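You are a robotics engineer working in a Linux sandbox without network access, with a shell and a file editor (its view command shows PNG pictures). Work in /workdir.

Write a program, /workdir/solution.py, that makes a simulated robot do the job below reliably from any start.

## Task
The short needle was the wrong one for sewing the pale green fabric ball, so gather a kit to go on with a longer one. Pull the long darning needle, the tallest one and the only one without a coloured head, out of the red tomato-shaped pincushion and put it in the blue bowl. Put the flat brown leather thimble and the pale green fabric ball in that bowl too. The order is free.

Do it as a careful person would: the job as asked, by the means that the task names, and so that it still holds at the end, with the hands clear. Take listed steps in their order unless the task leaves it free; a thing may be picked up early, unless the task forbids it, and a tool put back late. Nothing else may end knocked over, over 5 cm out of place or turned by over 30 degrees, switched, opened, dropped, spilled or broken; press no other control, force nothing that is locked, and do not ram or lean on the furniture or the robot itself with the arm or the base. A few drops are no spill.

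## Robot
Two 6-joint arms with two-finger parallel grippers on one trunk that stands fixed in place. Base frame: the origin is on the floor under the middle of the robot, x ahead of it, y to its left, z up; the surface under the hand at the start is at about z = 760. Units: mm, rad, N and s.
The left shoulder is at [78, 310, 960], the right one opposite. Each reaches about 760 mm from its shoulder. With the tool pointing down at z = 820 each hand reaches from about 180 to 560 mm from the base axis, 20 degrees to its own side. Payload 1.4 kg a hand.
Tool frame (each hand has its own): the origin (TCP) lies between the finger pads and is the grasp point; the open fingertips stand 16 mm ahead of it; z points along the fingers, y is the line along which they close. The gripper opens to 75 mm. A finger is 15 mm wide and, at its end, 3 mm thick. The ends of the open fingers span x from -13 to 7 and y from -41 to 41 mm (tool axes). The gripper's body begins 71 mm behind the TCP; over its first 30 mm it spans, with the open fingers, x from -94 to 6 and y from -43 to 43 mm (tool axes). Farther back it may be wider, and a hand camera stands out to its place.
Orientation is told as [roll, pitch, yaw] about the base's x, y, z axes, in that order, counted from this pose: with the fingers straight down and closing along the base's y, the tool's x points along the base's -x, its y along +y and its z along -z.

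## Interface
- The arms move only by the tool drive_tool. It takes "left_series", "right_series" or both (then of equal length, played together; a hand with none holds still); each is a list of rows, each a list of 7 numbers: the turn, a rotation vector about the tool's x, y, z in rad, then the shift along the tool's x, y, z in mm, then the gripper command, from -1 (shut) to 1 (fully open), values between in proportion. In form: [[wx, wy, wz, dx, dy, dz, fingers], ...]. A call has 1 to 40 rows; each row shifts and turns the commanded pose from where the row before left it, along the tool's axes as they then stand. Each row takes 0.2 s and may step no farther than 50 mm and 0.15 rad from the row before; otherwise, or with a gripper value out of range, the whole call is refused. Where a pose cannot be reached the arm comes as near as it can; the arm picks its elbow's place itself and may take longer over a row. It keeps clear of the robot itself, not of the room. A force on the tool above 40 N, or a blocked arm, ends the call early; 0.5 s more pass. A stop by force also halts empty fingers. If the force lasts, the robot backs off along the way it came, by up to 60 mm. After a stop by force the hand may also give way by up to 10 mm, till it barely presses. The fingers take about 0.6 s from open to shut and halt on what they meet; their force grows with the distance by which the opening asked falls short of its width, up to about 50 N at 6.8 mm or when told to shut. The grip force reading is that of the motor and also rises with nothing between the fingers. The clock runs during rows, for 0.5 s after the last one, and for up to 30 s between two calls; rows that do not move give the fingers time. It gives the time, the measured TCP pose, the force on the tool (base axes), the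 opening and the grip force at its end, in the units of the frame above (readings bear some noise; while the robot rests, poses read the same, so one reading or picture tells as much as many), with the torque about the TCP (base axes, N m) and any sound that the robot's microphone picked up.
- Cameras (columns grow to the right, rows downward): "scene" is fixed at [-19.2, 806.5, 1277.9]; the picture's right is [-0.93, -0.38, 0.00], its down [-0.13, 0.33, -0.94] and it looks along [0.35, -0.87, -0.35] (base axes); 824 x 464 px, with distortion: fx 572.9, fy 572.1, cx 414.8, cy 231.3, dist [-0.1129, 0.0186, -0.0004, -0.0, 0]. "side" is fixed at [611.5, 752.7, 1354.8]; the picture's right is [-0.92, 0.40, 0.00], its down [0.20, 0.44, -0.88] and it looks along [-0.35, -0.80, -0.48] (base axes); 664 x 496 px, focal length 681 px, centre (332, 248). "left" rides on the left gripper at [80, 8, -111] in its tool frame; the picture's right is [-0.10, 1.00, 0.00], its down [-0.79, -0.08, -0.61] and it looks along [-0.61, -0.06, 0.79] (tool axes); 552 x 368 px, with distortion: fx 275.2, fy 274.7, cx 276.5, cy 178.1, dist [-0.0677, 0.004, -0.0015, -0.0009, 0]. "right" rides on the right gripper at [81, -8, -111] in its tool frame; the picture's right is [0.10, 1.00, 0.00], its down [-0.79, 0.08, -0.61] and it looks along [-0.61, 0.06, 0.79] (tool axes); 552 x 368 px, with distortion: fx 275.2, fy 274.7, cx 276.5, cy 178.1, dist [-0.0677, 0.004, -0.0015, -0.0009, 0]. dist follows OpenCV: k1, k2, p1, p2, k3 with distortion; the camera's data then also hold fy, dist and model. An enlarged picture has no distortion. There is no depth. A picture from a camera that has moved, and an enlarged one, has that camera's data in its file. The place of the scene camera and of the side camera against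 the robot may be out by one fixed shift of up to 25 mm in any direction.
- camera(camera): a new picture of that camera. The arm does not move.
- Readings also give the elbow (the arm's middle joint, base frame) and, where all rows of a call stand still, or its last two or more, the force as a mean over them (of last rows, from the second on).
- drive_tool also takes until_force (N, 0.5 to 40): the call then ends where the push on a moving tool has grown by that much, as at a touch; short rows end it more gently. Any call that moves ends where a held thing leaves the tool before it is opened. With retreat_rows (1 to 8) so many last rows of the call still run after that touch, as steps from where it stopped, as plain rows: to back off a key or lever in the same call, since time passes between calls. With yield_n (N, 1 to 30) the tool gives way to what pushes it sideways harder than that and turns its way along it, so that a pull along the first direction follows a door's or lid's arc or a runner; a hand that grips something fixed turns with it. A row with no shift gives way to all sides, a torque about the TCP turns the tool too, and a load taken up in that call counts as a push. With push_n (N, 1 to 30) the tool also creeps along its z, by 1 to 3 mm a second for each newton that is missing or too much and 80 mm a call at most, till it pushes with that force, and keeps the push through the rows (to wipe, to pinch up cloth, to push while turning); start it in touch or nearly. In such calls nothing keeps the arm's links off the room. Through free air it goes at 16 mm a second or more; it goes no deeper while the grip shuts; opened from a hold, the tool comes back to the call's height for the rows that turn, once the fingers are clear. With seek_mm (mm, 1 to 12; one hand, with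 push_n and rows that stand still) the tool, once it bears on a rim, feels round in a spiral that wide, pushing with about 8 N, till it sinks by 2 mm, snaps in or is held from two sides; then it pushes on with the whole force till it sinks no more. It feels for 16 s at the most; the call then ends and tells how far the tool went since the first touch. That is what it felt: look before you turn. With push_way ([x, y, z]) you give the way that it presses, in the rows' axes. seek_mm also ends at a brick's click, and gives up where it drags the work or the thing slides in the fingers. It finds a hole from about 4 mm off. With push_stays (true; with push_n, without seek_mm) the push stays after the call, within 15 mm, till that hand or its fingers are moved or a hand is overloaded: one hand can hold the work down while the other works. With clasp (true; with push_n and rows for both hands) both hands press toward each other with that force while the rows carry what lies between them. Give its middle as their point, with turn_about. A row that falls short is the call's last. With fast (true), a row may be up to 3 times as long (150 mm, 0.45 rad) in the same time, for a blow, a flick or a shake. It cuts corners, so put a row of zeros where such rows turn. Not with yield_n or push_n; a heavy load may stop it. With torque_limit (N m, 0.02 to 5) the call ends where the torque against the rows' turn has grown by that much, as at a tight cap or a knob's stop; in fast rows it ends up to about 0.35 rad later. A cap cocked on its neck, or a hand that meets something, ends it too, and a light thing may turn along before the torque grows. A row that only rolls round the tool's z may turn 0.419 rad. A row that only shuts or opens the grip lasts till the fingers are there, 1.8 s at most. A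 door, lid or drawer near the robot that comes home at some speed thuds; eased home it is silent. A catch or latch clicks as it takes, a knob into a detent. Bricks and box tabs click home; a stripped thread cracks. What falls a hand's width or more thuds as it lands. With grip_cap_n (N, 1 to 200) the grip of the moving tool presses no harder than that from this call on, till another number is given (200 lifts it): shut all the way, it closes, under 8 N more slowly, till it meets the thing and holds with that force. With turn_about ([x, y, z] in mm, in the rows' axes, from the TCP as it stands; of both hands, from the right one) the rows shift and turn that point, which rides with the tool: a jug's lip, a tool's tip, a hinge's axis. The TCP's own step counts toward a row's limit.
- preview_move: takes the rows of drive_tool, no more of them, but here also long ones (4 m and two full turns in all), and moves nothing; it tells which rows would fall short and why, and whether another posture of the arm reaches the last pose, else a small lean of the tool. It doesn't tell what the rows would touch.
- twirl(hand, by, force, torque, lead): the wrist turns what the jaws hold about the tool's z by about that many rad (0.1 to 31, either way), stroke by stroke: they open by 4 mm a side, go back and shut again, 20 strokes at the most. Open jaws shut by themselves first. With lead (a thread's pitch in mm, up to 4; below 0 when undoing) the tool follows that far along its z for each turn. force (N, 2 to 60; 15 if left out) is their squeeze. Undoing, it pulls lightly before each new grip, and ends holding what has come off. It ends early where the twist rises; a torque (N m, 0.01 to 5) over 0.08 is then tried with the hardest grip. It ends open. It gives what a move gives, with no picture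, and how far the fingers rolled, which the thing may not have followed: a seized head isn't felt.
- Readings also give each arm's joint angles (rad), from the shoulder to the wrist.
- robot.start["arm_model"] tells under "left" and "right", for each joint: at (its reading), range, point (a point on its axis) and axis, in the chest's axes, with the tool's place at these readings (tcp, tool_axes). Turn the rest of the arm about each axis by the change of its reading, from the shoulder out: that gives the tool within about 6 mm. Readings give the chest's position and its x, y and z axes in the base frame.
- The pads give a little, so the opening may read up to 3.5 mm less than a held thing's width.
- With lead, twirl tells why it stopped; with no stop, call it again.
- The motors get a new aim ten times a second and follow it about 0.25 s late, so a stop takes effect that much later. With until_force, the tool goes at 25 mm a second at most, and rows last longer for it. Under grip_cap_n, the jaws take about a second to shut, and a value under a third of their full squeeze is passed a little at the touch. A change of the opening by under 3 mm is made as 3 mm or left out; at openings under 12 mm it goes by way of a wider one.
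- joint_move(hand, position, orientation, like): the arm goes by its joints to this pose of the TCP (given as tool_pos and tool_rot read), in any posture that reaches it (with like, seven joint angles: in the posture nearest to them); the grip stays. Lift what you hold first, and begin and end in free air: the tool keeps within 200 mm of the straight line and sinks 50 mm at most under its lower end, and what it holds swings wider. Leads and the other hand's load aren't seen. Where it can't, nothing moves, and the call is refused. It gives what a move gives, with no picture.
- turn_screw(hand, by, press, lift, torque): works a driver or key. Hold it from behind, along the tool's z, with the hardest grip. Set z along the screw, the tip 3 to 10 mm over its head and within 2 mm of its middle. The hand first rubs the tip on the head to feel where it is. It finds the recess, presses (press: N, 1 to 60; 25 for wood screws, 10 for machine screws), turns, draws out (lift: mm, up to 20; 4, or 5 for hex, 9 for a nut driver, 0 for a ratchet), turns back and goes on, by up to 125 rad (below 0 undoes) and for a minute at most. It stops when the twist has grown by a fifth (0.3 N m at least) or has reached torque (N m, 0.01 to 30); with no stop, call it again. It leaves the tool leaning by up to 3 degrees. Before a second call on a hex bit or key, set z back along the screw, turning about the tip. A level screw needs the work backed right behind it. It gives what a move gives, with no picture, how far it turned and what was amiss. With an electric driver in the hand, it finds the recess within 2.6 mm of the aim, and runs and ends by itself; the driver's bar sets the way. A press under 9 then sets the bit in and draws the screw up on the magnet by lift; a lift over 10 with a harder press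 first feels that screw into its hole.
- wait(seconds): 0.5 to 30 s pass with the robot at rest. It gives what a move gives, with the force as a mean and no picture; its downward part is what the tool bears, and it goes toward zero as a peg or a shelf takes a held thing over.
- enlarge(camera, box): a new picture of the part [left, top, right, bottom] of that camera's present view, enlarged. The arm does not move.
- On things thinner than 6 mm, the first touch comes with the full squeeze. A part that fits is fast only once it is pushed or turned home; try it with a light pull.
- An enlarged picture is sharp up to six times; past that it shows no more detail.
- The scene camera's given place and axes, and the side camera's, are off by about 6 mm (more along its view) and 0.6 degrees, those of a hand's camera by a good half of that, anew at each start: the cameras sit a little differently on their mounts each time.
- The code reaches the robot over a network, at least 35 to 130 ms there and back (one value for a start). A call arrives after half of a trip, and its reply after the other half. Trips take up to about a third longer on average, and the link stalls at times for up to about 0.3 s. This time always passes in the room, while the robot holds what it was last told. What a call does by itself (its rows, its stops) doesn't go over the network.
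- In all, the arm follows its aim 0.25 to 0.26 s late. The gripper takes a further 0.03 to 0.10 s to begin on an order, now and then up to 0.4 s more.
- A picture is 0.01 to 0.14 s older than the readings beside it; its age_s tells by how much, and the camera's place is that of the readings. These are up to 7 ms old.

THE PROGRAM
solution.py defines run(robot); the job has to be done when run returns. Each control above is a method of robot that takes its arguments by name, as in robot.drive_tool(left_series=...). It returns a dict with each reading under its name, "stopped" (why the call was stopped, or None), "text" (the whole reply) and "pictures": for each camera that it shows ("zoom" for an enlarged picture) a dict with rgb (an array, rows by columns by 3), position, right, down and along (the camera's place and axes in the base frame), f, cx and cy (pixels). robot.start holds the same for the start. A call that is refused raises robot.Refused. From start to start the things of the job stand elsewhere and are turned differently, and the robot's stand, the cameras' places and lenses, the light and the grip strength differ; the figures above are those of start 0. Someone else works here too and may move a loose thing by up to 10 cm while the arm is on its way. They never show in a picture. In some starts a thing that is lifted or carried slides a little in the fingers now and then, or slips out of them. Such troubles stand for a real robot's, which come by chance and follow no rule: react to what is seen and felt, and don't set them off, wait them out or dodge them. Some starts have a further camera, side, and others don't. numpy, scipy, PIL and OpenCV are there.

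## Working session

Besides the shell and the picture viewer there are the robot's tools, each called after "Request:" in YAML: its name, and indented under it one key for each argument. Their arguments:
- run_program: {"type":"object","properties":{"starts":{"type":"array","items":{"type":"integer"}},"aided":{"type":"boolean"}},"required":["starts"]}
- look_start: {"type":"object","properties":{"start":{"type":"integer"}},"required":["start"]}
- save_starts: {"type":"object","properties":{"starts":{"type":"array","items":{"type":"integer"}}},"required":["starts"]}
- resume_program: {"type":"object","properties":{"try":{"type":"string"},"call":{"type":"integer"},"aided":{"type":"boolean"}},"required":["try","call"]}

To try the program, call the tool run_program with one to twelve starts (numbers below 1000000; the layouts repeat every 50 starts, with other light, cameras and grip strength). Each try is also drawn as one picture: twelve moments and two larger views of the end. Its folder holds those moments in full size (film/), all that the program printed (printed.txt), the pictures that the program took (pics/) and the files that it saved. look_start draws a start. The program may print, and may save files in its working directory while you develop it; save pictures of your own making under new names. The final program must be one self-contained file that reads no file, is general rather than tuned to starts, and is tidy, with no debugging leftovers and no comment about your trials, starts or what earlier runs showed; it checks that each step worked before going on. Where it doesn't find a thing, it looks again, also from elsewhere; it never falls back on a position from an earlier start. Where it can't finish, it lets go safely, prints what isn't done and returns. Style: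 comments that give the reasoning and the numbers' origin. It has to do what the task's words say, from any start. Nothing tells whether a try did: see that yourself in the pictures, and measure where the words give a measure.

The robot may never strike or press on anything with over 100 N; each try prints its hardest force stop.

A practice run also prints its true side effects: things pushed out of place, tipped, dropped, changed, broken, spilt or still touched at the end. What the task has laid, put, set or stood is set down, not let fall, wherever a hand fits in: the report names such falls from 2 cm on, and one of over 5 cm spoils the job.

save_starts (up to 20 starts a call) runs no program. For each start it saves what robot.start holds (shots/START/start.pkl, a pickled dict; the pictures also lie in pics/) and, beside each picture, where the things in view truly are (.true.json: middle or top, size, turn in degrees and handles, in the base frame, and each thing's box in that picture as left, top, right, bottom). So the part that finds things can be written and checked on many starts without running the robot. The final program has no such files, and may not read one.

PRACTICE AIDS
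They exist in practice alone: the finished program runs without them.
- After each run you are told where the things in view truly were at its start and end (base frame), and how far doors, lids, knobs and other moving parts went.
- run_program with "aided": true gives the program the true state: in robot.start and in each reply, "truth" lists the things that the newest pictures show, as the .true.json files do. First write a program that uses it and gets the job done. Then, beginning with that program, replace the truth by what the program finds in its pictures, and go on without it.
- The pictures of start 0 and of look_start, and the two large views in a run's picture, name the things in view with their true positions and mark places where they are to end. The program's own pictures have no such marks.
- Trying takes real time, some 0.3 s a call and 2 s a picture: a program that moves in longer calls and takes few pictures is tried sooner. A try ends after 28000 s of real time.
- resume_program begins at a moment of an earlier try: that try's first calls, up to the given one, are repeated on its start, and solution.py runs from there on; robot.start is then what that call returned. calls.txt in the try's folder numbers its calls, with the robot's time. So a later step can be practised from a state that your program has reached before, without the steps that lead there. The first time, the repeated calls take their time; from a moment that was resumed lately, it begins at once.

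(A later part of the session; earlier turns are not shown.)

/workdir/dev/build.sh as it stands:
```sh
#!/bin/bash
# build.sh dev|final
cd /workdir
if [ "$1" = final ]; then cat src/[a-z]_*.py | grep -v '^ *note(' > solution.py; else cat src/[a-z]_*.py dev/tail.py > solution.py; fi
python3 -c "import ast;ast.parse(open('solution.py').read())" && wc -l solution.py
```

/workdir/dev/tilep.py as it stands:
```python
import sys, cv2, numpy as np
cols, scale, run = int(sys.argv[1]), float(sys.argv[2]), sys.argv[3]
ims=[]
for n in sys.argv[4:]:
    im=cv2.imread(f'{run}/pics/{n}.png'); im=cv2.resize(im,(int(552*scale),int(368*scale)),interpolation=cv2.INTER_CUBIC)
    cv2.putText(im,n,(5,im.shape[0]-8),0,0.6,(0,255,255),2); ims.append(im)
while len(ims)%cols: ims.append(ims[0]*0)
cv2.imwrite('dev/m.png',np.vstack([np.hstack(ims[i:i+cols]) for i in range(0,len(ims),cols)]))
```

Request:
run_program:
  starts: [312,313,314,315,316,317,318,319,320,321,322,323]

```text
start 312: the program ran to its end; ended at 235 s after 157 calls; force stops 0; side effects: none; picture: runs/053_start312/film.png
truly, at the start (base frame, mm): scrap bowl middle [529.0, 4.0, 782.0], turned -172.0 degrees; leather thimble middle [509.0, -293.0, 766.0], turned -79.0 degrees; fabric ball middle [430.0, -130.0, 775.0], turned -90.0 degrees; pot of finished beads middle [680.0, 465.0, 790.0], turned 10.0 degrees
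truly, at the end (base frame, mm): long darning needle middle [535.0, 4.0, 767.0], turned -116.0 degrees; scrap bowl middle [529.0, 4.0, 782.0], turned -171.0 degrees; leather thimble middle [543.0, 1.0, 775.0], turned -7.0 degrees; fabric ball middle [505.0, 7.0, 784.0], turned -99.0 degrees; glass-headed pin middle [541.0, 164.0, 802.0], turned -22.0 degrees; glass-headed pin middle [557.0, 175.0, 804.0], turned -73.0 degrees; glass-headed pin middle [545.0, 145.0, 804.0], turned 29.0 degrees; glass-headed pin middle [559.0, 132.0, 802.0], turned 81.0 degrees; pincushion middle [563.0, 155.0, 782.0], turned 89.0 degrees; glass-headed pin middle [586.0, 157.0, 802.0], turned -176.0 degrees; glass-headed pin middle [576.0, 140.0, 804.0], turned 132.0 degrees
truly, parts that move: bail of the pot of finished beads turns from 0 (shut) to 165 (open) degrees: -0 at the start, -0 to -0 on the way, -0 at the end; sewing box lid turns from 0 (shut) to 93 (open) degrees: -0 at the start, -0 to -0 on the way, -0 at the end; second drawer of the notions chest slides from 0 (shut) to 140 (open) mm: 0 at the start, 0 to 0 on the way, 0 at the end; top drawer of the notions chest slides from 0 (shut) to 140 (open) mm: 0 at the start, 0 to 0 on the way, 0 at the end; third drawer of the notions chest slides from 0 (shut) to 140 (open) mm: 0 at the start, 0 to 0 on the way, 0 at the end; bottom drawer of the notions chest slides from 0 (shut) to 140 (open) mm: 0 at the start, 0 to 0 on the way, 0 at the end; lid of the recipe box turns from 0 (shut) to 110 (open) degrees: -0 at the start, -0 to -0 on the way, -0 at the end
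All three things are in the bowl.

start 313: the program ran to its end; ended at 192 s after 140 calls; force stops 0; side effects: long darning needle was let fall 2 cm into its place; picture: runs/053_start313/film.png
truly, at the start (base frame, mm): scrap bowl middle [393.0, 28.0, 782.0], turned 104.0 degrees; leather thimble middle [459.0, -110.0, 766.0], turned -2.0 degrees; fabric ball middle [380.0, -130.0, 775.0], turned -90.0 degrees; small thread reel middle [602.0, -246.0, 785.0], turned -90.0 degrees; pincushion middle [520.0, 150.0, 782.0], turned 90.0 degrees; pot of finished beads middle [630.0, 465.0, 790.0], turned 10.0 degrees; finished fabric bead middle [630.0, 465.0, 777.0], turned -90.0 degrees; finished fabric bead middle [630.0, 436.0, 777.0], turned -90.0 degrees; finished fabric bead middle [630.0, 493.0, 777.0], turned -90.0 degrees; finished fabric bead middle [655.0, 450.0, 777.0], turned -90.0 degrees; finished fabric bead middle [655.0, 479.0, 777.0], turned -90.0 degrees; bail of the pot of finished beads middle [680.0, 474.0, 822.0], turned to -0.0 degrees (shut 0.0, open 165.0)
truly, at the end (base frame, mm): long darning needle middle [401.0, 17.0, 767.0], turned -126.0 degrees; scrap bowl middle [393.0, 28.0, 782.0], turned 104.0 degrees; leather thimble middle [396.0, 38.0, 773.0], turned -4.0 degrees; fabric ball middle [381.0, 14.0, 783.0], turned -88.0 degrees; glass-headed pin middle [493.0, 162.0, 802.0], turned -17.0 degrees; glass-headed pin middle [508.0, 174.0, 804.0], turned -69.0 degrees; glass-headed pin middle [498.0, 143.0, 804.0], turned 34.0 degrees; pincushion middle [515.0, 154.0, 782.0], turned 94.0 degrees; glass-headed pin middle [538.0, 158.0, 802.0], turned -172.0 degrees; glass-headed pin middle [513.0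, 131.0, 802.0], turned 85.0 degrees; glass-headed pin middle [530.0, 141.0, 804.0], turned 137.0 degrees; small thread reel middle [602.0, -246.0, 785.0], turned -90.0 degrees
truly, parts that move: bail of the pot of finished beads turns from 0 (shut) to 165 (open) degrees: -0 at the start, -0 to -0 on the way, -0 at the end; sewing box lid turns from 0 (shut) to 93 (open) degrees: -0 at the start, -0 to -0 on the way, -0 at the end
All three things are in the bowl.

start 314: the program ran to its end; ended at 220 s after 149 calls; force stops 0; side effects: none; picture: runs/053_start314/film.png
truly, at the start (base frame, mm): scrap bowl middle [334.0, -21.0, 782.0], turned 178.0 degrees; leather thimble middle [495.0, -249.0, 766.0], turned 113.0 degrees; fabric ball middle [380.0, -180.0, 775.0], turned -90.0 degrees; finished fabric bead middle [605.0, 401.0, 777.0], turned -90.0 degrees; pot of finished beads middle [630.0, 415.0, 790.0], turned 10.0 degrees; finished fabric bead middle [630.0, 415.0, 777.0], turned -90.0 degrees; finished fabric bead middle [630.0, 443.0, 777.0], turned -90.0 degrees; finished fabric bead middle [630.0, 386.0, 777.0], turned -90.0 degrees; finished fabric bead middle [655.0, 429.0, 777.0], turned -90.0 degrees; finished fabric bead middle [655.0, 400.0, 777.0], turned -90.0 degrees; bail of the pot of finished beads middle [680.0, 424.0, 822.0], turned to -0.0 degrees (shut 0.0, open 165.0); pincushion middle [520.0, 100.0, 782.0], turned 90.0 degrees
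truly, at the end (base frame, mm): long darning needle middle [327.0, -23.0, 767.0], turned -161.0 degrees; scrap bowl middle [334.0, -21.0, 782.0], turned 178.0 degrees; leather thimble middle [331.0, -31.0, 774.0], turned 134.0 degrees; fabric ball middle [356.0, -21.0, 783.0], turned -79.0 degrees; finished fabric bead middle [605.0, 401.0, 777.0], turned -90.0 degrees; pot of finished beads middle [630.0, 415.0, 790.0], turned 10.0 degrees; glass-headed pin middle [497.0, 101.0, 804.0], turned 30.0 degrees; pincushion middle [515.0, 111.0, 782.0], turned 90.0 degrees; glass-headed pin middle [511.0, 88.0, 802.0], turned 81.0 degrees; glass-headed pin middle [529.0, 96.0, 804.0], turned 132.0 degrees; bail of the pot of finished beads middle [680.0, 424.0, 822.0], turned to -0.0 degrees (shut 0.0, open 165.0)
truly, parts that move: bail of the pot of finished beads turns from 0 (shut) to 165 (open) degrees: -0 at the start, -0 to -0 on the way, -0 at the end; sewing box lid turns from 0 (shut) to 93 (open) degrees: -0 at the start, -0 to -0 on the way, -0 at the end; second drawer of the notions chest slides from 0 (shut) to 140 (open) mm: 0 at the start, 0 to 0 on the way, 0 at the end; bail of the small aluminium pot turns from 0 (shut) to 165 (open) degrees: -0 at the start, -0 to -0 on the way, -0 at the end
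All three things are in the bowl.

start 315: the program ran to its end; ended at 257 s after 179 calls; force stops 0; side effects: none; picture: runs/053_start315/film.png
truly, at the start (base frame, mm): scrap bowl middle [377.0, -20.0, 782.0], turned -34.0 degrees; leather thimble middle [436.0, -251.0, 766.0], turned -115.0 degrees; fabric ball middle [430.0, -180.0, 775.0], turned -90.0 degrees; finished fabric bead middle [655.0, 429.0, 777.0], turned -90.0 degrees; finished fabric bead middle [655.0, 401.0, 777.0], turned -90.0 degrees; pot of finished beads middle [680.0, 415.0, 790.0], turned 10.0 degrees; finished fabric bead middle [680.0, 415.0, 777.0], turned -90.0 degrees; finished fabric bead middle [680.0, 443.0, 777.0], turned -90.0 degrees; finished fabric bead middle [680.0, 386.0, 777.0], turned -90.0 degrees
truly, at the end (base frame, mm): long darning needle middle [379.0, -27.0, 767.0], turned -146.0 degrees; scrap bowl middle [377.0, -20.0, 782.0], turned -34.0 degrees; leather thimble middle [381.0, -31.0, 774.0], turned -115.0 degrees; fabric ball middle [365.0, -2.0, 783.0], turned -19.0 degrees; glass-headed pin middle [544.0, 113.0, 802.0], turned -18.0 degrees; glass-headed pin middle [559.0, 124.0, 804.0], turned -70.0 degrees; finished fabric bead middle [655.0, 401.0, 777.0], turned -90.0 degrees; finished fabric bead middle [655.0, 429.0, 777.0], turned -90.0 degrees
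truly, parts that move: sewing box lid turns from 0 (shut) to 93 (open) degrees: -0 at the start, -0 to -0 on the way, -0 at the end
All three things are in the bowl.

start 316: the program ran to its end; ended at 214 s after 147 calls; force stops 0; side effects: none; picture: runs/053_start316/film.png
truly, at the start (base frame, mm): scrap bowl middle [443.0, 0.0, 782.0], turned 88.0 degrees; leather thimble middle [369.0, -204.0, 766.0], turned 172.0 degrees; fabric ball middle [380.0, -130.0, 775.0], turned -90.0 degrees; pot of finished beads middle [630.0, 465.0, 790.0], turned 10.0 degrees; sewing box lid middle [692.0, -281.0, 813.0], turned to -0.0 degrees (shut 0.0, open 93.0); finished fabric bead middle [630.0, 436.0, 777.0], turned -90.0 degrees; finished fabric bead middle [630.0, 465.0, 777.0], turned -90.0 degrees; finished fabric bead middle [630.0, 493.0, 777.0], turned -90.0 degrees; sewing box middle [692.0, -281.0, 785.0], turned -91.0 degrees; finished fabric bead middle [655.0, 451.0, 777.0], turned -90.0 degrees; finished fabric bead middle [655.0, 479.0, 777.0], turned -90.0 degrees; bail of the pot of finished beads middle [680.0, 474.0, 822.0], turned to -0.0 degrees (shut 0.0, open 165.0); pincushion middle [520.0, 150.0, 782.0], turned 90.0 degrees
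truly, at the end (base frame, mm): long darning needle middle [444.0, 5.0, 767.0], turned -124.0 degrees; scrap bowl middle [445.0, 1.0, 782.0], turned 92.0 degrees; leather thimble middle [445.0, 13.0, 774.0], turned 129.0 degrees; fabric ball middle [426.0, -12.0, 782.0], turned -88.0 degrees; glass-headed pin middle [495.0, 160.0, 802.0], turned -16.0 degrees; glass-headed pin middle [501.0, 141.0, 804.0], turned 35.0 degrees; pincushion middle [518.0, 153.0, 782.0], turned 95.0 degrees; glass-headed pin middle [541.0, 157.0, 802.0], turned -171.0 degrees; glass-headed pin middle [516.0, 130.0, 802.0], turned 87.0 degrees; glass-headed pin middle [533.0, 139.0, 804.0], turned 138.0 degrees; pot of finished beads middle [630.0, 465.0, 790.0], turned 10.0 degrees; finished fabric bead middle [655.0, 451.0, 777.0], turned -90.0 degrees; bail of the pot of finished beads middle [680.0, 474.0, 822.0], turned to -0.0 degrees (shut 0.0, open 165.0)
truly, parts that move: sewing box lid turns from 0 (shut) to 93 (open) degrees: -0 at the start, -0 to -0 on the way, -0 at the end; bail of the pot of finished beads turns from 0 (shut) to 165 (open) degrees: -0 at the start, -0 to -0 on the way, -0 at the end
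All three things are in the bowl.

start 317: the program ran to its end; ended at 192 s after 136 calls; force stops 0; side effects: none; picture: runs/053_start317/film.png
truly, at the start (base frame, mm): scrap bowl middle [439.0, -1.0, 782.0], turned -5.0 degrees; leather thimble middle [465.0, -137.0, 766.0], turned -145.0 degrees; fabric ball middle [380.0, -130.0, 775.0], turned -90.0 degrees; pot of finished beads middle [630.0, 465.0, 790.0], turned 10.0 degrees; finished fabric bead middle [630.0, 465.0, 777.0], turned -90.0 degrees; finished fabric bead middle [630.0, 436.0, 777.0], turned -90.0 degrees; finished fabric bead middle [630.0, 493.0, 777.0], turned -90.0 degrees; finished fabric bead middle [655.0, 451.0, 777.0], turned -90.0 degrees; finished fabric bead middle [655.0, 479.0, 777.0], turned -90.0 degrees; bail of the pot of finished beads middle [680.0, 474.0, 822.0], turned to -0.0 degrees (shut 0.0, open 165.0); pincushion middle [520.0, 150.0, 782.0], turned 90.0 degrees
truly, at the end (base frame, mm): long darning needle middle [445.0, 0.0, 767.0], turned -138.0 degrees; scrap bowl middle [439.0, -1.0, 782.0], turned -5.0 degrees; leather thimble middle [435.0, 3.0, 774.0], turned 167.0 degrees; fabric ball middle [421.0, -16.0, 784.0], turned -50.0 degrees; glass-headed pin middle [492.0, 165.0, 802.0], turned -22.0 degrees; glass-headed pin middle [496.0, 146.0, 804.0], turned 30.0 degrees; glass-headed pin middle [510.0, 133.0, 802.0], turned 81.0 degrees; pincushion middle [514.0, 156.0, 782.0], turned 90.0 degrees; glass-headed pin middle [537.0, 158.0, 802.0], turned -176.0 degrees; glass-headed pin middle [527.0, 141.0, 804.0], turned 133.0 degrees
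truly, parts that move: bail of the pot of finished beads turns from 0 (shut) to 165 (open) degrees: -0 at the start, -0 to -0 on the way, -0 at the end; sewing box lid turns from 0 (shut) to 93 (open) degrees: -0 at the start, -0 to -0 on the way, -0 at the end
All three things are in the bowl.

start 318: the program ran to its end; ended at 444 s after 340 calls; force stops 0; side effects: darning needle was dropped, not set down; long darning needle was let fall 10 cm into its place; picture: runs/053_start318/film.png
truly, at the start (base frame, mm): long darning needle middle [483.0, 219.0, 811.0], turned -124.0 degrees; scrap bowl middle [327.0, 133.0, 782.0], turned -2.0 degrees; leather thimble middle [430.0, -155.0, 766.0], turned -93.0 degrees; fabric ball middle [330.0, -80.0, 775.0], turned -90.0 degrees; pot of finished beads middle [580.0, 515.0, 790.0], turned 10.0 degrees; sewing box lid middle [642.0, -231.0, 813.0], turned to -0.0 degrees (shut 0.0, open 93.0); finished fabric bead middle [580.0, 486.0, 777.0], turned -90.0 degrees; finished fabric bead middle [580.0, 515.0, 777.0], turned -90.0 degrees; finished fabric bead middle [580.0, 543.0, 777.0], turned -90.0 degrees; pincushion middle [470.0, 200.0, 782.0], turned 90.0 degrees; sewing box middle [642.0, -231.0, 785.0], turned -91.0 degrees; finished fabric bead middle [605.0, 501.0, 777.0], turned -90.0 degrees; finished fabric bead middle [605.0, 529.0, 777.0], turned -90.0 degrees; bail of the pot of finished beads middle [630.0, 524.0, 822.0], turned to -0.0 degrees (shut 0.0, open 165.0); stray fabric scrap middle [634.0, 41.0, 766.0], its own corners [[628.0, 55.0, 766.0], [627.0, 33.0, 766.0], [639.0, 32.0, 766.0], [640.0, 43.0, 766.0]], 100% lying open
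truly, at the end (base frame, mm): long darning needle middle [528.0, 277.0, 766.0], turned -133.0 degrees; scrap bowl middle [327.0, 133.0, 782.0], turned -2.0 degrees; leather thimble middle [340.0, 136.0, 774.0], turned -32.0 degrees; fabric ball middle [330.0, -80.0, 775.0], turned -90.0 degrees; glass-headed pin middle [452.0, 211.0, 794.0], turned -3.0 degrees; glass-headed pin middle [458.0, 195.0, 804.0], turned 47.0 degrees; glass-headed pin middle [493.0, 219.0, 803.0], turned -157.0 degrees; pincushion middle [472.0, 210.0, 782.0], turned 108.0 degrees; glass-headed pin middle [489.0, 200.0, 804.0], turned 150.0 degrees; glass-headed pin middle [475.0, 187.0, 802.0], turned 98.0 degrees; pot of finished beads middle [580.0, 515.0, 790.0], turned 10.0 degrees; threaded needle middle [329.0, -88.0, 781.0], turned 83.0 degrees; thread spool middle [568.0, -590.0, 797.0], turned -90.0 degrees; top drawer of the notions chest middle [681.0, -410.0, 945.0], slid to 0.0 (shut 0.0, open 140.0); second drawer of the notions chest middle [681.0, -410.0, 889.0], slid to 0.0 (shut 0.0, open 140.0); lid of the recipe box middle [696.0, -396.0, 1001.0], turned to -0.0 degrees (shut 0.0, open 110.0)
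truly, parts that move: sewing box lid turns from 0 (shut) to 93 (open) degrees: -0 at the start, -0 to -0 on the way, -0 at the end; bail of the pot of finished beads turns from 0 (shut) to 165 (open) degrees: -0 at the start, -0 to -0 on the way, -0 at the end; top drawer of the notions chest slides from 0 (shut) to 140 (open) mm: 0 at the start, 0 to 0 on the way, 0 at the end; second drawer of the notions chest slides from 0 (shut) to 140 (open) mm: 0 at the start, 0 to 0 on the way, 0 at the end; lid of the recipe box turns from 0 (shut) to 110 (open) degrees: -0 at the start, -0 to -0 on the way, -0 at the end; third drawer of the notions chest slides from 0 (shut) to 140 (open) mm: 0 at the start, 0 to 0 on the way, 0 at the end
needle, attempt 1: the needle did not come with the fingers
needle, attempt 2: the needle is out of reach
needle, attempt 3: the needle is out of reach
needle, attempt 4: the pictures show no needle in the pincushion
needle, attempt 5: the needle is out of reach
needle, attempt 6: the needle is out of reach
ball, attempt 1: the ball is no longer where it was
ball, attempt 2: the ball is no longer where it was
ball, attempt 3: the ball is no longer where it was
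ball, attempt 4: the ball is no longer where it was
ball, attempt 5: the ball is no longer where it was
ball, attempt 6: the ball is no longer where it was
needle, attempt 1: the needle is out of reach
needle, attempt 2: the needle did not come with the fingers
needle, attempt 3: the needle is no longer where it was
needle, attempt 4: the needle is out of reach
needle, attempt 5: the needle is out of reach
needle, attempt 6: the needle did not come with the fingers
ball, attempt 1: the ball is no longer where it was
ball, attempt 2: the ball is no longer where it was
ball, attempt 3: the ball is no longer where it was
ball, attempt 4: the ball is no longer where it was
ball, attempt 5: the ball is no longer where it was
ball, attempt 6: the ball is no longer where it was
Not in the bowl: needle, ball.

start 319: the program ran to its end; ended at 196 s after 138 calls; force stops 0; side effects: none; picture: runs/053_start319/film.png
truly, at the start (base frame, mm): scrap bowl middle [437.0, -16.0, 782.0], turned 157.0 degrees; leather thimble middle [368.0, -225.0, 766.0], turned 113.0 degrees; fabric ball middle [380.0, -130.0, 775.0], turned -90.0 degrees; pot of finished beads middle [630.0, 465.0, 790.0], turned 10.0 degrees; finished fabric bead middle [630.0, 436.0, 777.0], turned -90.0 degrees; finished fabric bead middle [630.0, 465.0, 777.0], turned -90.0 degrees; finished fabric bead middle [630.0, 493.0, 777.0], turned -90.0 degrees; pincushion middle [520.0, 150.0, 782.0], turned 90.0 degrees; finished fabric bead middle [655.0, 450.0, 777.0], turned -90.0 degrees; finished fabric bead middle [655.0, 479.0, 777.0], turned -90.0 degrees; bail of the pot of finished beads middle [680.0, 474.0, 822.0], turned to -0.0 degrees (shut 0.0, open 165.0)
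truly, at the end (base frame, mm): long darning needle middle [446.0, -15.0, 767.0], turned -126.0 degrees; scrap bowl middle [437.0, -16.0, 782.0], turned 157.0 degrees; leather thimble middle [435.0, -9.0, 774.0], turned 141.0 degrees; fabric ball middle [418.0, -30.0, 783.0], turned -97.0 degrees; glass-headed pin middle [493.0, 147.0, 804.0], turned 24.0 degrees; glass-headed pin middle [505.0, 133.0, 802.0], turned 75.0 degrees; pincushion middle [512.0, 155.0, 782.0], turned 84.0 degrees; glass-headed pin middle [523.0, 139.0, 804.0], turned 127.0 degrees
truly, parts that move: bail of the pot of finished beads turns from 0 (shut) to 165 (open) degrees: -0 at the start, -0 to -0 on the way, -0 at the end; sewing box lid turns from 0 (shut) to 93 (open) degrees: -0 at the start, -0 to -0 on the way, -0 at the end; top drawer of the notions chest slides from 0 (shut) to 140 (open) mm: 0 at the start, 0 to 0 on the way, 0 at the end; second drawer of the notions chest slides from 0 (shut) to 140 (open) mm: 0 at the start, 0 to 0 on the way, 0 at the end
All three things are in the bowl.

start 320: the program ran to its end; ended at 220 s after 158 calls; force stops 0; side effects: none; picture: runs/053_start320/film.png
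truly, at the start (base frame, mm): scrap bowl middle [364.0, 32.0, 782.0], turned -166.0 degrees; leather thimble middle [443.0, -231.0, 766.0], turned -128.0 degrees; fabric ball middle [380.0, -130.0, 775.0], turned -90.0 degrees; finished fabric bead middle [605.0, 479.0, 777.0], turned -90.0 degrees; pot of finished beads middle [630.0, 465.0, 790.0], turned 10.0 degrees; finished fabric bead middle [630.0, 436.0, 777.0], turned -90.0 degrees; finished fabric bead middle [630.0, 465.0, 777.0], turned -90.0 degrees; finished fabric bead middle [630.0, 493.0, 777.0], turned -90.0 degrees; pincushion middle [520.0, 150.0, 782.0], turned 90.0 degrees; finished fabric bead middle [655.0, 451.0, 777.0], turned -90.0 degrees; bail of the pot of finished beads middle [680.0, 474.0, 822.0], turned to -0.0 degrees (shut 0.0, open 165.0); finished fabric bead middle [655.0, 479.0, 777.0], turned -90.0 degrees
truly, at the end (base frame, mm): long darning needle middle [366.0, 25.0, 767.0], turned -155.0 degrees; scrap bowl middle [364.0, 32.0, 782.0], turned -166.0 degrees; leather thimble middle [369.0, 20.0, 774.0], turned -95.0 degrees; fabric ball middle [337.0, 22.0, 784.0], turned -68.0 degrees; glass-headed pin middle [492.0, 163.0, 802.0], turned -17.0 degrees; glass-headed pin middle [506.0, 175.0, 804.0], turned -68.0 degrees; glass-headed pin middle [497.0, 145.0, 804.0], turned 35.0 degrees; glass-headed pin middle [537.0, 160.0, 802.0], turned -171.0 degrees; pincushion middle [514.0, 156.0, 782.0], turned 94.0 degrees; glass-headed pin middle [512.0, 133.0, 802.0], turned 86.0 degrees; glass-headed pin middle [529.0, 142.0, 804.0], turned 137.0 degrees; finished fabric bead middle [605.0, 479.0, 777.0], turned -90.0 degrees; pot of finished beads middle [630.0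, 465.0, 790.0], turned 10.0 degrees; finished fabric bead middle [630.0, 465.0, 777.0], turned -90.0 degrees; finished fabric bead middle [630.0, 493.0, 777.0], turned -90.0 degrees
truly, parts that move: bail of the pot of finished beads turns from 0 (shut) to 165 (open) degrees: -0 at the start, -0 to -0 on the way, -0 at the end; sewing box lid turns from 0 (shut) to 93 (open) degrees: -0 at the start, -0 to -0 on the way, -0 at the end; bottom drawer of the notions chest slides from 0 (shut) to 140 (open) mm: 0 at the start, 0 to 0 on the way, 0 at the end; second drawer of the notions chest slides from 0 (shut) to 140 (open) mm: 0 at the start, 0 to 0 on the way, 0 at the end; third drawer of the notions chest slides from 0 (shut) to 140 (open) mm: 0 at the start, 0 to 0 on the way, 0 at the end; top drawer of the notions chest slides from 0 (shut) to 140 (open) mm: 0 at the start, 0 to 0 on the way, 0 at the end
All three things are in the bowl.

start 321: the program ran to its end; ended at 211 s after 149 calls; force stops 0; side effects: none; picture: runs/053_start321/film.png
truly, at the start (base frame, mm): scrap bowl middle [359.0, -30.0, 782.0], turned 22.0 degrees; leather thimble middle [450.0, -314.0, 766.0], turned 60.0 degrees; fabric ball middle [380.0, -180.0, 775.0], turned -90.0 degrees; pot of finished beads middle [630.0, 415.0, 790.0], turned 10.0 degrees; finished fabric bead middle [630.0, 415.0, 777.0], turned -90.0 degrees; finished fabric bead middle [630.0, 443.0, 777.0], turned -90.0 degrees; finished fabric bead middle [630.0, 386.0, 777.0], turned -90.0 degrees; finished fabric bead middle [655.0, 429.0, 777.0], turned -90.0 degrees; finished fabric bead middle [655.0, 400.0, 777.0], turned -90.0 degrees; bail of the pot of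 finished beads middle [680.0, 424.0, 822.0], turned to -0.0 degrees (shut 0.0, open 165.0); sewing box lid middle [691.0, -331.0, 813.0], turned to -0.0 degrees (shut 0.0, open 93.0); pincushion middle [520.0, 100.0, 782.0], turned 90.0 degrees
truly, at the end (base frame, mm): long darning needle middle [359.0, -30.0, 767.0], turned -161.0 degrees; scrap bowl middle [358.0, -29.0, 782.0], turned 21.0 degrees; leather thimble middle [357.0, -22.0, 774.0], turned 53.0 degrees; fabric ball middle [380.0, -29.0, 783.0], turned -142.0 degrees; glass-headed pin middle [493.0, 113.0, 802.0], turned -18.0 degrees; pot of finished beads middle [630.0, 415.0, 790.0], turned 10.0 degrees; glass-headed pin middle [498.0, 94.0, 804.0], turned 33.0 degrees; glass-headed pin middle [539.0, 109.0, 802.0], turned -172.0 degrees; pincushion middle [516.0, 105.0, 782.0], turned 93.0 degrees; glass-headed pin middle [513.0, 82.0, 802.0], turned 85.0 degrees; bail of the pot of finished beads middle [680.0, 424.0, 822.0], turned to -0.0 degrees (shut 0.0, open 165.0); glass-headed pin middle [530.0, 91.0, 804.0], turned 136.0 degrees
truly, parts that move: bail of the pot of finished beads turns from 0 (shut) to 165 (open) degrees: -0 at the start, -0 to -0 on the way, -0 at the end; sewing box lid turns from 0 (shut) to 93 (open) degrees: -0 at the start, -0 to -0 on the way, -0 at the end; second drawer of the notions chest slides from 0 (shut) to 140 (open) mm: 0 at the start, 0 to 0 on the way, 0 at the end; top drawer of the notions chest slides from 0 (shut) to 140 (open) mm: 0 at the start, 0 to 0 on the way, 0 at the end; third drawer of the notions chest slides from 0 (shut) to 140 (open) mm: 0 at the start, 0 to 0 on the way, 0 at the end; lid of the recipe box turns from 0 (shut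) to 110 (open) degrees: -0 at the start, -0 to -0 on the way, -0 at the end; bottom drawer of the notions chest slides from 0 (shut) to 140 (open) mm: 0 at the start, 0 to 0 on the way, 0 at the end
All three things are in the bowl.

start 322: the program ran to its end; ended at 214 s after 152 calls; force stops 0; side effects: none; picture: runs/053_start322/film.png
truly, at the start (base frame, mm): scrap bowl middle [458.0, -13.0, 782.0], turned 57.0 degrees; leather thimble middle [538.0, -209.0, 766.0], turned 175.0 degrees; fabric ball middle [430.0, -130.0, 775.0], turned -90.0 degrees
truly, at the end (base frame, mm): long darning needle middle [461.0, -12.0, 767.0], turned -145.0 degrees; scrap bowl middle [458.0, -13.0, 782.0], turned 57.0 degrees; leather thimble middle [451.0, -7.0, 774.0], turned 176.0 degrees; fabric ball middle [443.0, -30.0, 783.0], turned -65.0 degrees; glass-headed pin middle [548.0, 144.0, 804.0], turned 32.0 degrees; pincushion middle [566.0, 155.0, 782.0], turned 92.0 degrees; glass-headed pin middle [563.0, 131.0, 802.0], turned 84.0 degrees; glass-headed pin middle [589.0, 157.0, 802.0], turned -174.0 degrees; glass-headed pin middle [580.0, 140.0, 804.0], turned 135.0 degrees
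truly, parts that move: sewing box lid turns from 0 (shut) to 93 (open) degrees: -0 at the start, -0 to -0 on the way, -0 at the end; second drawer of the notions chest slides from 0 (shut) to 140 (open) mm: 0 at the start, 0 to 0 on the way, 0 at the end; bail of the small aluminium pot turns from 0 (shut) to 165 (open) degrees: -0 at the start, -0 to -0 on the way, -0 at the end
All three things are in the bowl.

start 323: the program ran to its end; ended at 205 s after 140 calls; force stops 0; side effects: none; picture: runs/053_start323/film.png
truly, at the start (base frame, mm): scrap bowl middle [326.0, 58.0, 782.0], turned 145.0 degrees; leather thimble middle [410.0, -194.0, 766.0], turned 59.0 degrees; fabric ball middle [380.0, -80.0, 775.0], turned -90.0 degrees; sewing box lid middle [692.0, -231.0, 813.0], turned to -0.0 degrees (shut 0.0, open 93.0); pincushion middle [520.0, 200.0, 782.0], turned 90.0 degrees; pot of finished beads middle [630.0, 515.0, 790.0], turned 10.0 degrees; finished fabric bead middle [630.0, 486.0, 777.0], turned -90.0 degrees; finished fabric bead middle [630.0, 515.0, 777.0], turned -90.0 degrees; finished fabric bead middle [630.0, 543.0, 777.0], turned -90.0 degrees
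truly, at the end (base frame, mm): long darning needle middle [328.0, 54.0, 767.0], turned -156.0 degrees; scrap bowl middle [326.0, 58.0, 782.0], turned 146.0 degrees; leather thimble middle [331.0, 68.0, 774.0], turned 55.0 degrees; fabric ball middle [306.0, 41.0, 786.0], turned -48.0 degrees; glass-headed pin middle [499.0, 194.0, 804.0], turned 32.0 degrees; glass-headed pin middle [513.0, 182.0, 802.0], turned 83.0 degrees; pincushion middle [516.0, 205.0, 782.0], turned 91.0 degrees; glass-headed pin middle [530.0, 190.0, 804.0], turned 134.0 degrees
truly, parts that move: sewing box lid turns from 0 (shut) to 93 (open) degrees: -0 at the start, -0 to -0 on the way, -0 at the end; second drawer of the notions chest slides from 0 (shut) to 140 (open) mm: 0 at the start, 0 to 0 on the way, 0 at the end; third drawer of the notions chest slides from 0 (shut) to 140 (open) mm: 0 at the start, 0 to 0 on the way, 0 at the end; top drawer of the notions chest slides from 0 (shut) to 140 (open) mm: 0 at the start, 0 to 0 on the way, 0 at the end
All three things are in the bowl.
```

View /workdir/runs/053_start318/film.png

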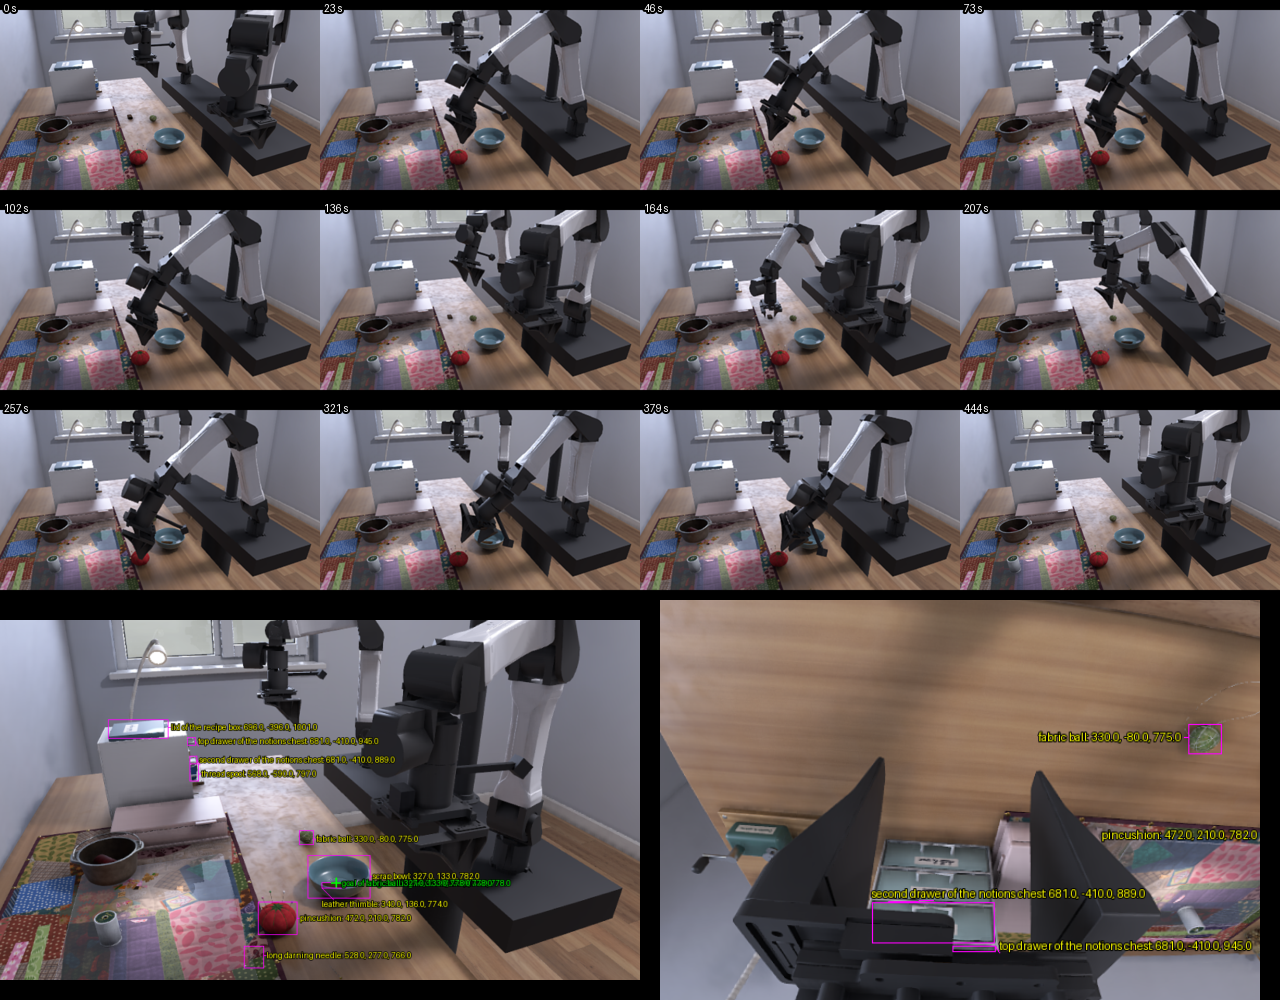

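```bash
cd /workdir; ls runs/053_start318/pics | grep png | tr '\n' ' '; dev/build.sh dev
```

```text
000_left.png 000_right.png 000_scene.png 000_side.png 005_left.png 008_left.png 012_left.png 016_left.png 019_zoom.png 023_zoom.png 026_zoom.png 031_zoom.png 039_zoom.png 044_left.png 047_zoom.png 051_zoom.png 054_zoom.png 058_left.png 061_zoom.png 065_zoom.png 068_zoom.png 072_left.png 075_zoom.png 079_zoom.png 082_zoom.png 086_left.png 089_zoom.png 093_zoom.png 096_zoom.png 100_left.png 103_zoom.png 107_zoom.png 110_zoom.png 115_right.png 118_right.png 122_right.png 125_right.png 130_right.png 135_right.png 151_right.png 154_right.png 159_right.png 167_right.png 169_right.png 174_left.png 178_left.png 182_left.png 187_left.png 191_left.png 195_left.png 200_left.png 204_left.png 208_left.png 212_left.png 217_left.png 221_left.png 225_left.png 229_zoom.png 232_zoom.png 235_zoom.png 238_left.png 242_zoom.png 245_zoom.png 248_zoom.png 253_zoom.png 259_zoom.png 264_left.png 267_zoom.png 270_zoom.png 273_zoom.png 278_zoom.png 281_left.png 284_zoom.png 287_zoom.png 291_zoom.png 294_left.png 297_zoom.png 300_zoom.png 303_zoom.png 307_left.png 310_zoom.png 313_zoom.png 316_zoom.png 321_zoom.png 327_zoom.png 331_left.png 336_left.png 340_left.png 344_left.png 348_left.png 352_left.png 356_left.png 361_left.png 365_left.png 369_left.png 373_left.png 377_left.png 1628 solution.py
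```

```bash
cd /workdir; python3 dev/tilep.py 4 0.75 runs/053_start318 016_left 019_zoom 023_zoom 026_zoom 031_zoom 039_zoom 047_zoom 054_zoom 174_left 178_left 182_left 187_left
```

```text
(no output)
```

View /workdir/dev/m.png

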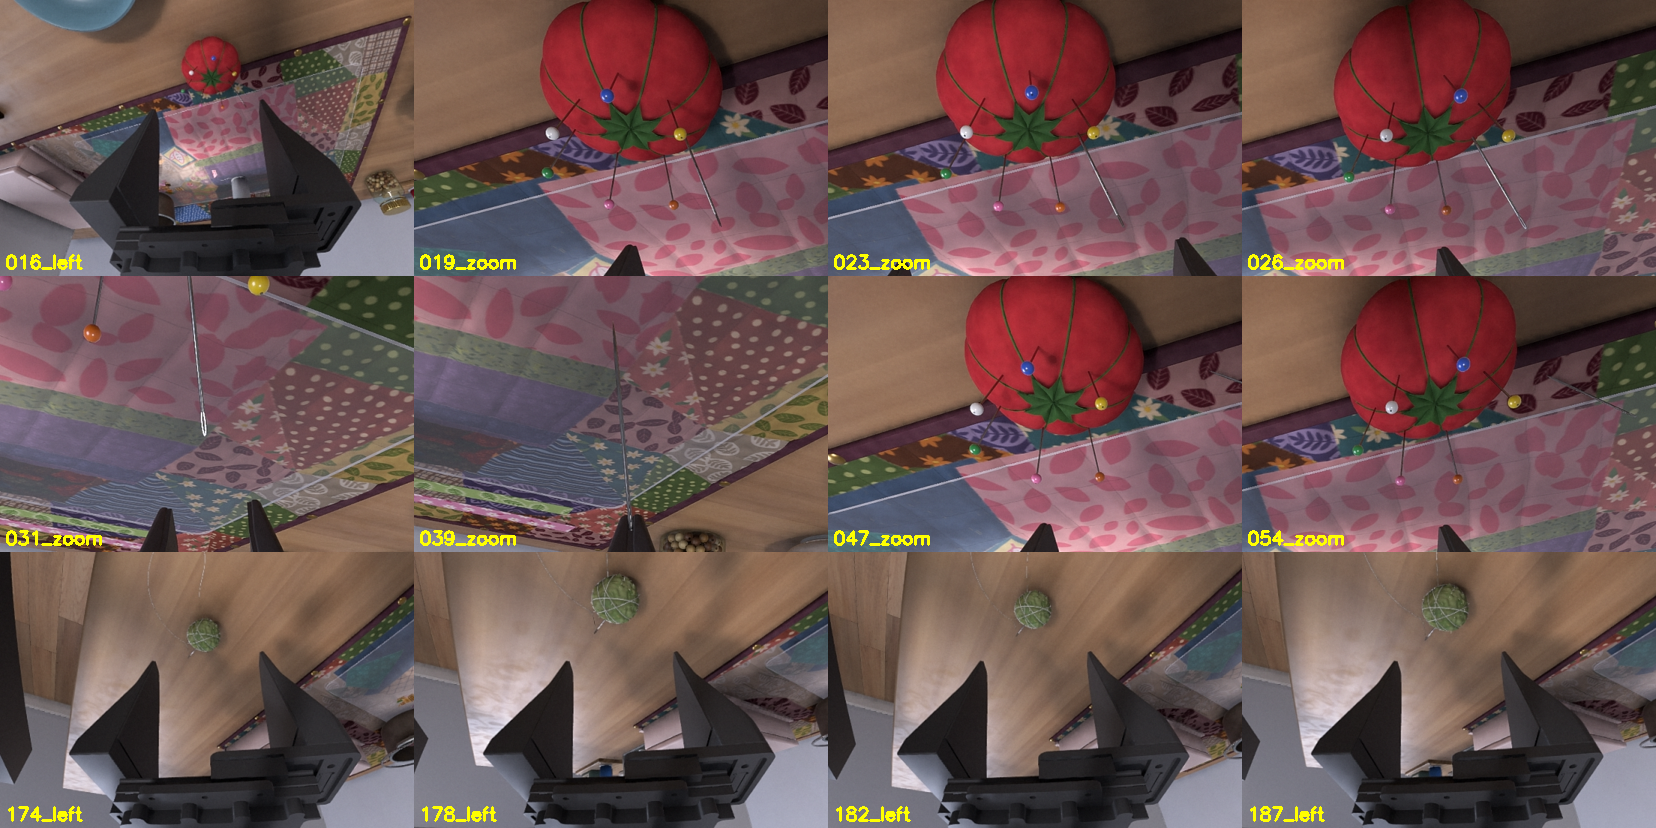

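Request:
run_program:
  starts: [318]
  aided: true

```text
start 318: the program ran to its end; ended at 304 s after 210 calls; force stops 0; side effects: none; picture: runs/054_start318/film.png
truly, at the start (base frame, mm): long darning needle middle [483.0, 219.0, 811.0], turned -124.0 degrees; scrap bowl middle [327.0, 133.0, 782.0], turned -2.0 degrees; leather thimble middle [430.0, -155.0, 766.0], turned -93.0 degrees; fabric ball middle [330.0, -80.0, 775.0], turned -90.0 degrees; pot of finished beads middle [580.0, 515.0, 790.0], turned 10.0 degrees; sewing box lid middle [642.0, -231.0, 813.0], turned to -0.0 degrees (shut 0.0, open 93.0); finished fabric bead middle [580.0, 486.0, 777.0], turned -90.0 degrees; finished fabric bead middle [580.0, 515.0, 777.0], turned -90.0 degrees; finished fabric bead middle [580.0, 543.0, 777.0], turned -90.0 degrees; pincushion middle [470.0, 200.0, 782.0], turned 90.0 degrees; sewing box middle [642.0, -231.0, 785.0], turned -91.0 degrees; finished fabric bead middle [605.0, 501.0, 777.0], turned -90.0 degrees; finished fabric bead middle [605.0, 529.0, 777.0], turned -90.0 degrees; bail of the pot of finished beads middle [630.0, 524.0, 822.0], turned to -0.0 degrees (shut 0.0, open 165.0); stray fabric scrap middle [634.0, 41.0, 766.0], its own corners [[628.0, 55.0, 766.0], [627.0, 33.0, 766.0], [639.0, 32.0, 766.0], [640.0, 43.0, 766.0]], 100% lying open
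truly, at the end (base frame, mm): long darning needle middle [332.0, 135.0, 767.0], turned -118.0 degrees; scrap bowl middle [327.0, 133.0, 782.0], turned -2.0 degrees; leather thimble middle [333.0, 133.0, 774.0], turned -45.0 degrees; fabric ball middle [327.0, 116.0, 789.0], turned -110.0 degrees; glass-headed pin middle [458.0, 222.0, 804.0], turned -66.0 degrees; glass-headed pin middle [450.0, 191.0, 804.0], turned 37.0 degrees; glass-headed pin middle [489.0, 208.0, 802.0], turned -169.0 degrees; pincushion middle [466.0, 203.0, 782.0], turned 97.0 degrees; glass-headed pin middle [482.0, 190.0, 804.0], turned 140.0 degrees; pot of finished beads middle [580.0, 515.0, 790.0], turned 10.0 degrees; thread spool middle [568.0, -590.0, 797.0], turned -90.0 degrees; top drawer of the notions chest middle [681.0, -410.0, 945.0], slid to 0.0 (shut 0.0, open 140.0); second drawer of the notions chest middle [681.0, -410.0, 889.0], slid to 0.0 (shut 0.0, open 140.0); lid of the recipe box middle [696.0, -396.0, 1001.0], turned to -0.0 degrees (shut 0.0, open 110.0); flat box for recipe sheets middle [698.0, -396.0, 994.0], turned -90.0 degrees; bobbin on the winder middle [568.0, -665.0, 818.0], turned -90.0 degrees
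truly, parts that move: sewing box lid turns from 0 (shut) to 93 (open) degrees: -0 at the start, -0 to -0 on the way, -0 at the end; bail of the pot of finished beads turns from 0 (shut) to 165 (open) degrees: -0 at the start, -0 to -0 on the way, -0 at the end; top drawer of the notions chest slides from 0 (shut) to 140 (open) mm: 0 at the start, 0 to 0 on the way, 0 at the end; second drawer of the notions chest slides from 0 (shut) to 140 (open) mm: 0 at the start, 0 to 0 on the way, 0 at the end; lid of the recipe box turns from 0 (shut) to 110 (open) degrees: -0 at the start, -0 to -0 on the way, -0 at the end; third drawer of the notions chest slides from 0 (shut) to 140 (open) mm: 0 at the start, 0 to 0 on the way, 0 at the end
thimble, attempt 1: the thimble is not in the fingers
thimble, attempt 2: the thimble is not in the fingers
All three things are in the bowl.
```

```bash
cd /workdir; grep -v "leans\|sight pin\|sight bowl\|step\|survey" runs/054_start318/notes.txt | cut -c1-130 | grep "skew\|in hand\|offset\|scaled\|ball\|rim\|touch"; echo; grep -h "in hand" runs/0[345]*/notes.txt | python3 -c "
import sys,re,numpy as np
one=[];two=[]
for l in sys.stdin:
    v=[float(x) for x in re.search(r'\((.*)\)',l)[1].split()]; (one if len(v)==1 else two).append(max(v))
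print(np.sort(one).round(2).tolist()); print(np.sort(two).round(2).tolist())"; cat runs/053_start318/pics/178_left.json
```

```text
[10] skew left True [0.1 0.5 0.1] -0.63
[10] offset [-0.9 -0.1 -3.4]
[22] skew left True [-0.6  0.6  0.2] 3.00
[22] scaled [487.3 225.6 840. ] -2.86
[32] in hand (0.89)
[35] rim [ 0.4  0.2 -1.4]
[43] in hand (0.03 0.84)
[47] in hand (0.04 0.76)
[51] in hand (0.04 0.60)
[69] skew right True [ 0.3 -0.4 -1.5] 1.72
[69] offset [2.9 0.5 3.4]
[72] sight ball (([331.3 -80.  775.5] 1.02 0.00 True))
[76] sight ball (([327.4 -83.4 775.5] 0.34 0.00 False))
[87] touch thimble [-1.4  0.3  2.1]
[102] sight ball ()
[105] sight ball (([330.3 -87.8 775.5] 1.02 0.00 True))
[109] sight ball ()
[120] touch thimble [ 0.1 -0.1 -0.8]
[134] sight ball ()
[137] sight ball (([330.8 -87.4 775.5] 1.06 0.00 False))
[141] sight ball ()
[152] touch thimble [ 0.4 -0.2 -1.1]
[159] rim [ 0.2 -0.3 -0.7]
[175] sight ball (([328.6 -89.5 775.5] 1.03 0.00 True))
[175] tilt ball 20
[175] plan pick ball 10 54.00 heading -55.41 tilt 20.00
[179] sight ball (([328.8 -89.7 775.5] 0.94 0.00 True))
[183] sight ball (([329.1 -89.3 775.5] 0.80 0.00 True))
[183] centre ball wander 0.45 roll -0.59 aside 0.83 along 0.08 44.10
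[190] touch ball [-0.2 -0.1  2.9]
[191] grip ball 24.40 15.50 [-0.3 -0.2  0.1]
[197] rim [-0.7  0.8  3.1]
[197] set down ball [ -2.  -13.2  -5.7] axes z [ 0.   0.2 -1. ] x [-0.5  0.9  0.2]
[202] down ball [ 0.2 -0.1  1.4] middle z 795.12 24.40 16.10
[209] in bowl ball 814.81

[0.68, 0.72, 0.79, 0.79, 0.8, 0.8, 0.82, 0.83, 0.84, 0.85, 0.86, 0.86, 0.86, 0.86, 0.86, 0.87, 0.87, 0.87, 0.88, 0.88, 0.88, 0.88, 0.89, 0.9, 0.92, 0.93, 0.93, 0.93, 0.94, 0.94, 0.94, 0.94, 0.94, 0.95, 0.95, 0.95, 0.95, 0.95, 0.95, 0.95, 0.96, 0.96, 0.96, 0.96, 0.97, 0.97, 0.97, 0.97, 0.97, 0.97, 0.97, 0.98, 0.98, 0.99, 0.99, 0.99, 0.99, 1.0]
[0.03, 0.03, 0.03, 0.04, 0.04, 0.04, 0.04, 0.04, 0.04, 0.05, 0.05, 0.05, 0.05, 0.05, 0.06, 0.06, 0.06, 0.07, 0.08, 0.09, 0.09, 0.09, 0.09, 0.09, 0.1, 0.1, 0.12, 0.12, 0.13, 0.14, 0.16, 0.17, 0.2, 0.21, 0.21, 0.27, 0.28, 0.28, 0.29, 0.29, 0.31, 0.32, 0.35, 0.35, 0.35, 0.36, 0.41, 0.5, 0.5, 0.52, 0.6, 0.64, 0.76, 0.76, 0.77, 0.83, 0.84, 0.84, 0.85, 0.86, 0.88, 0.91, 0.93, 0.94, 0.94, 0.94, 0.95, 0.95, 0.96, 0.96, 0.96, 0.97, 0.97, 0.97, 0.97, 0.97, 0.97, 0.97, 0.99, 0.99, 0.99, 0.99]
{"position": [280.6, -5.6, 910.9], "right": [0.8718, 0.4878, 0.0442], "down": [0.2264, -0.4815, 0.8467], "along": [0.4342, -0.7282, -0.5302], "f": 275.2, "cx": 276.5, "cy": 178.1, "fy": 274.7, "dist": [-0.0677, 0.004, -0.0015, -0.0009, 0], "model": "radial", "age_s": 0.031}
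```

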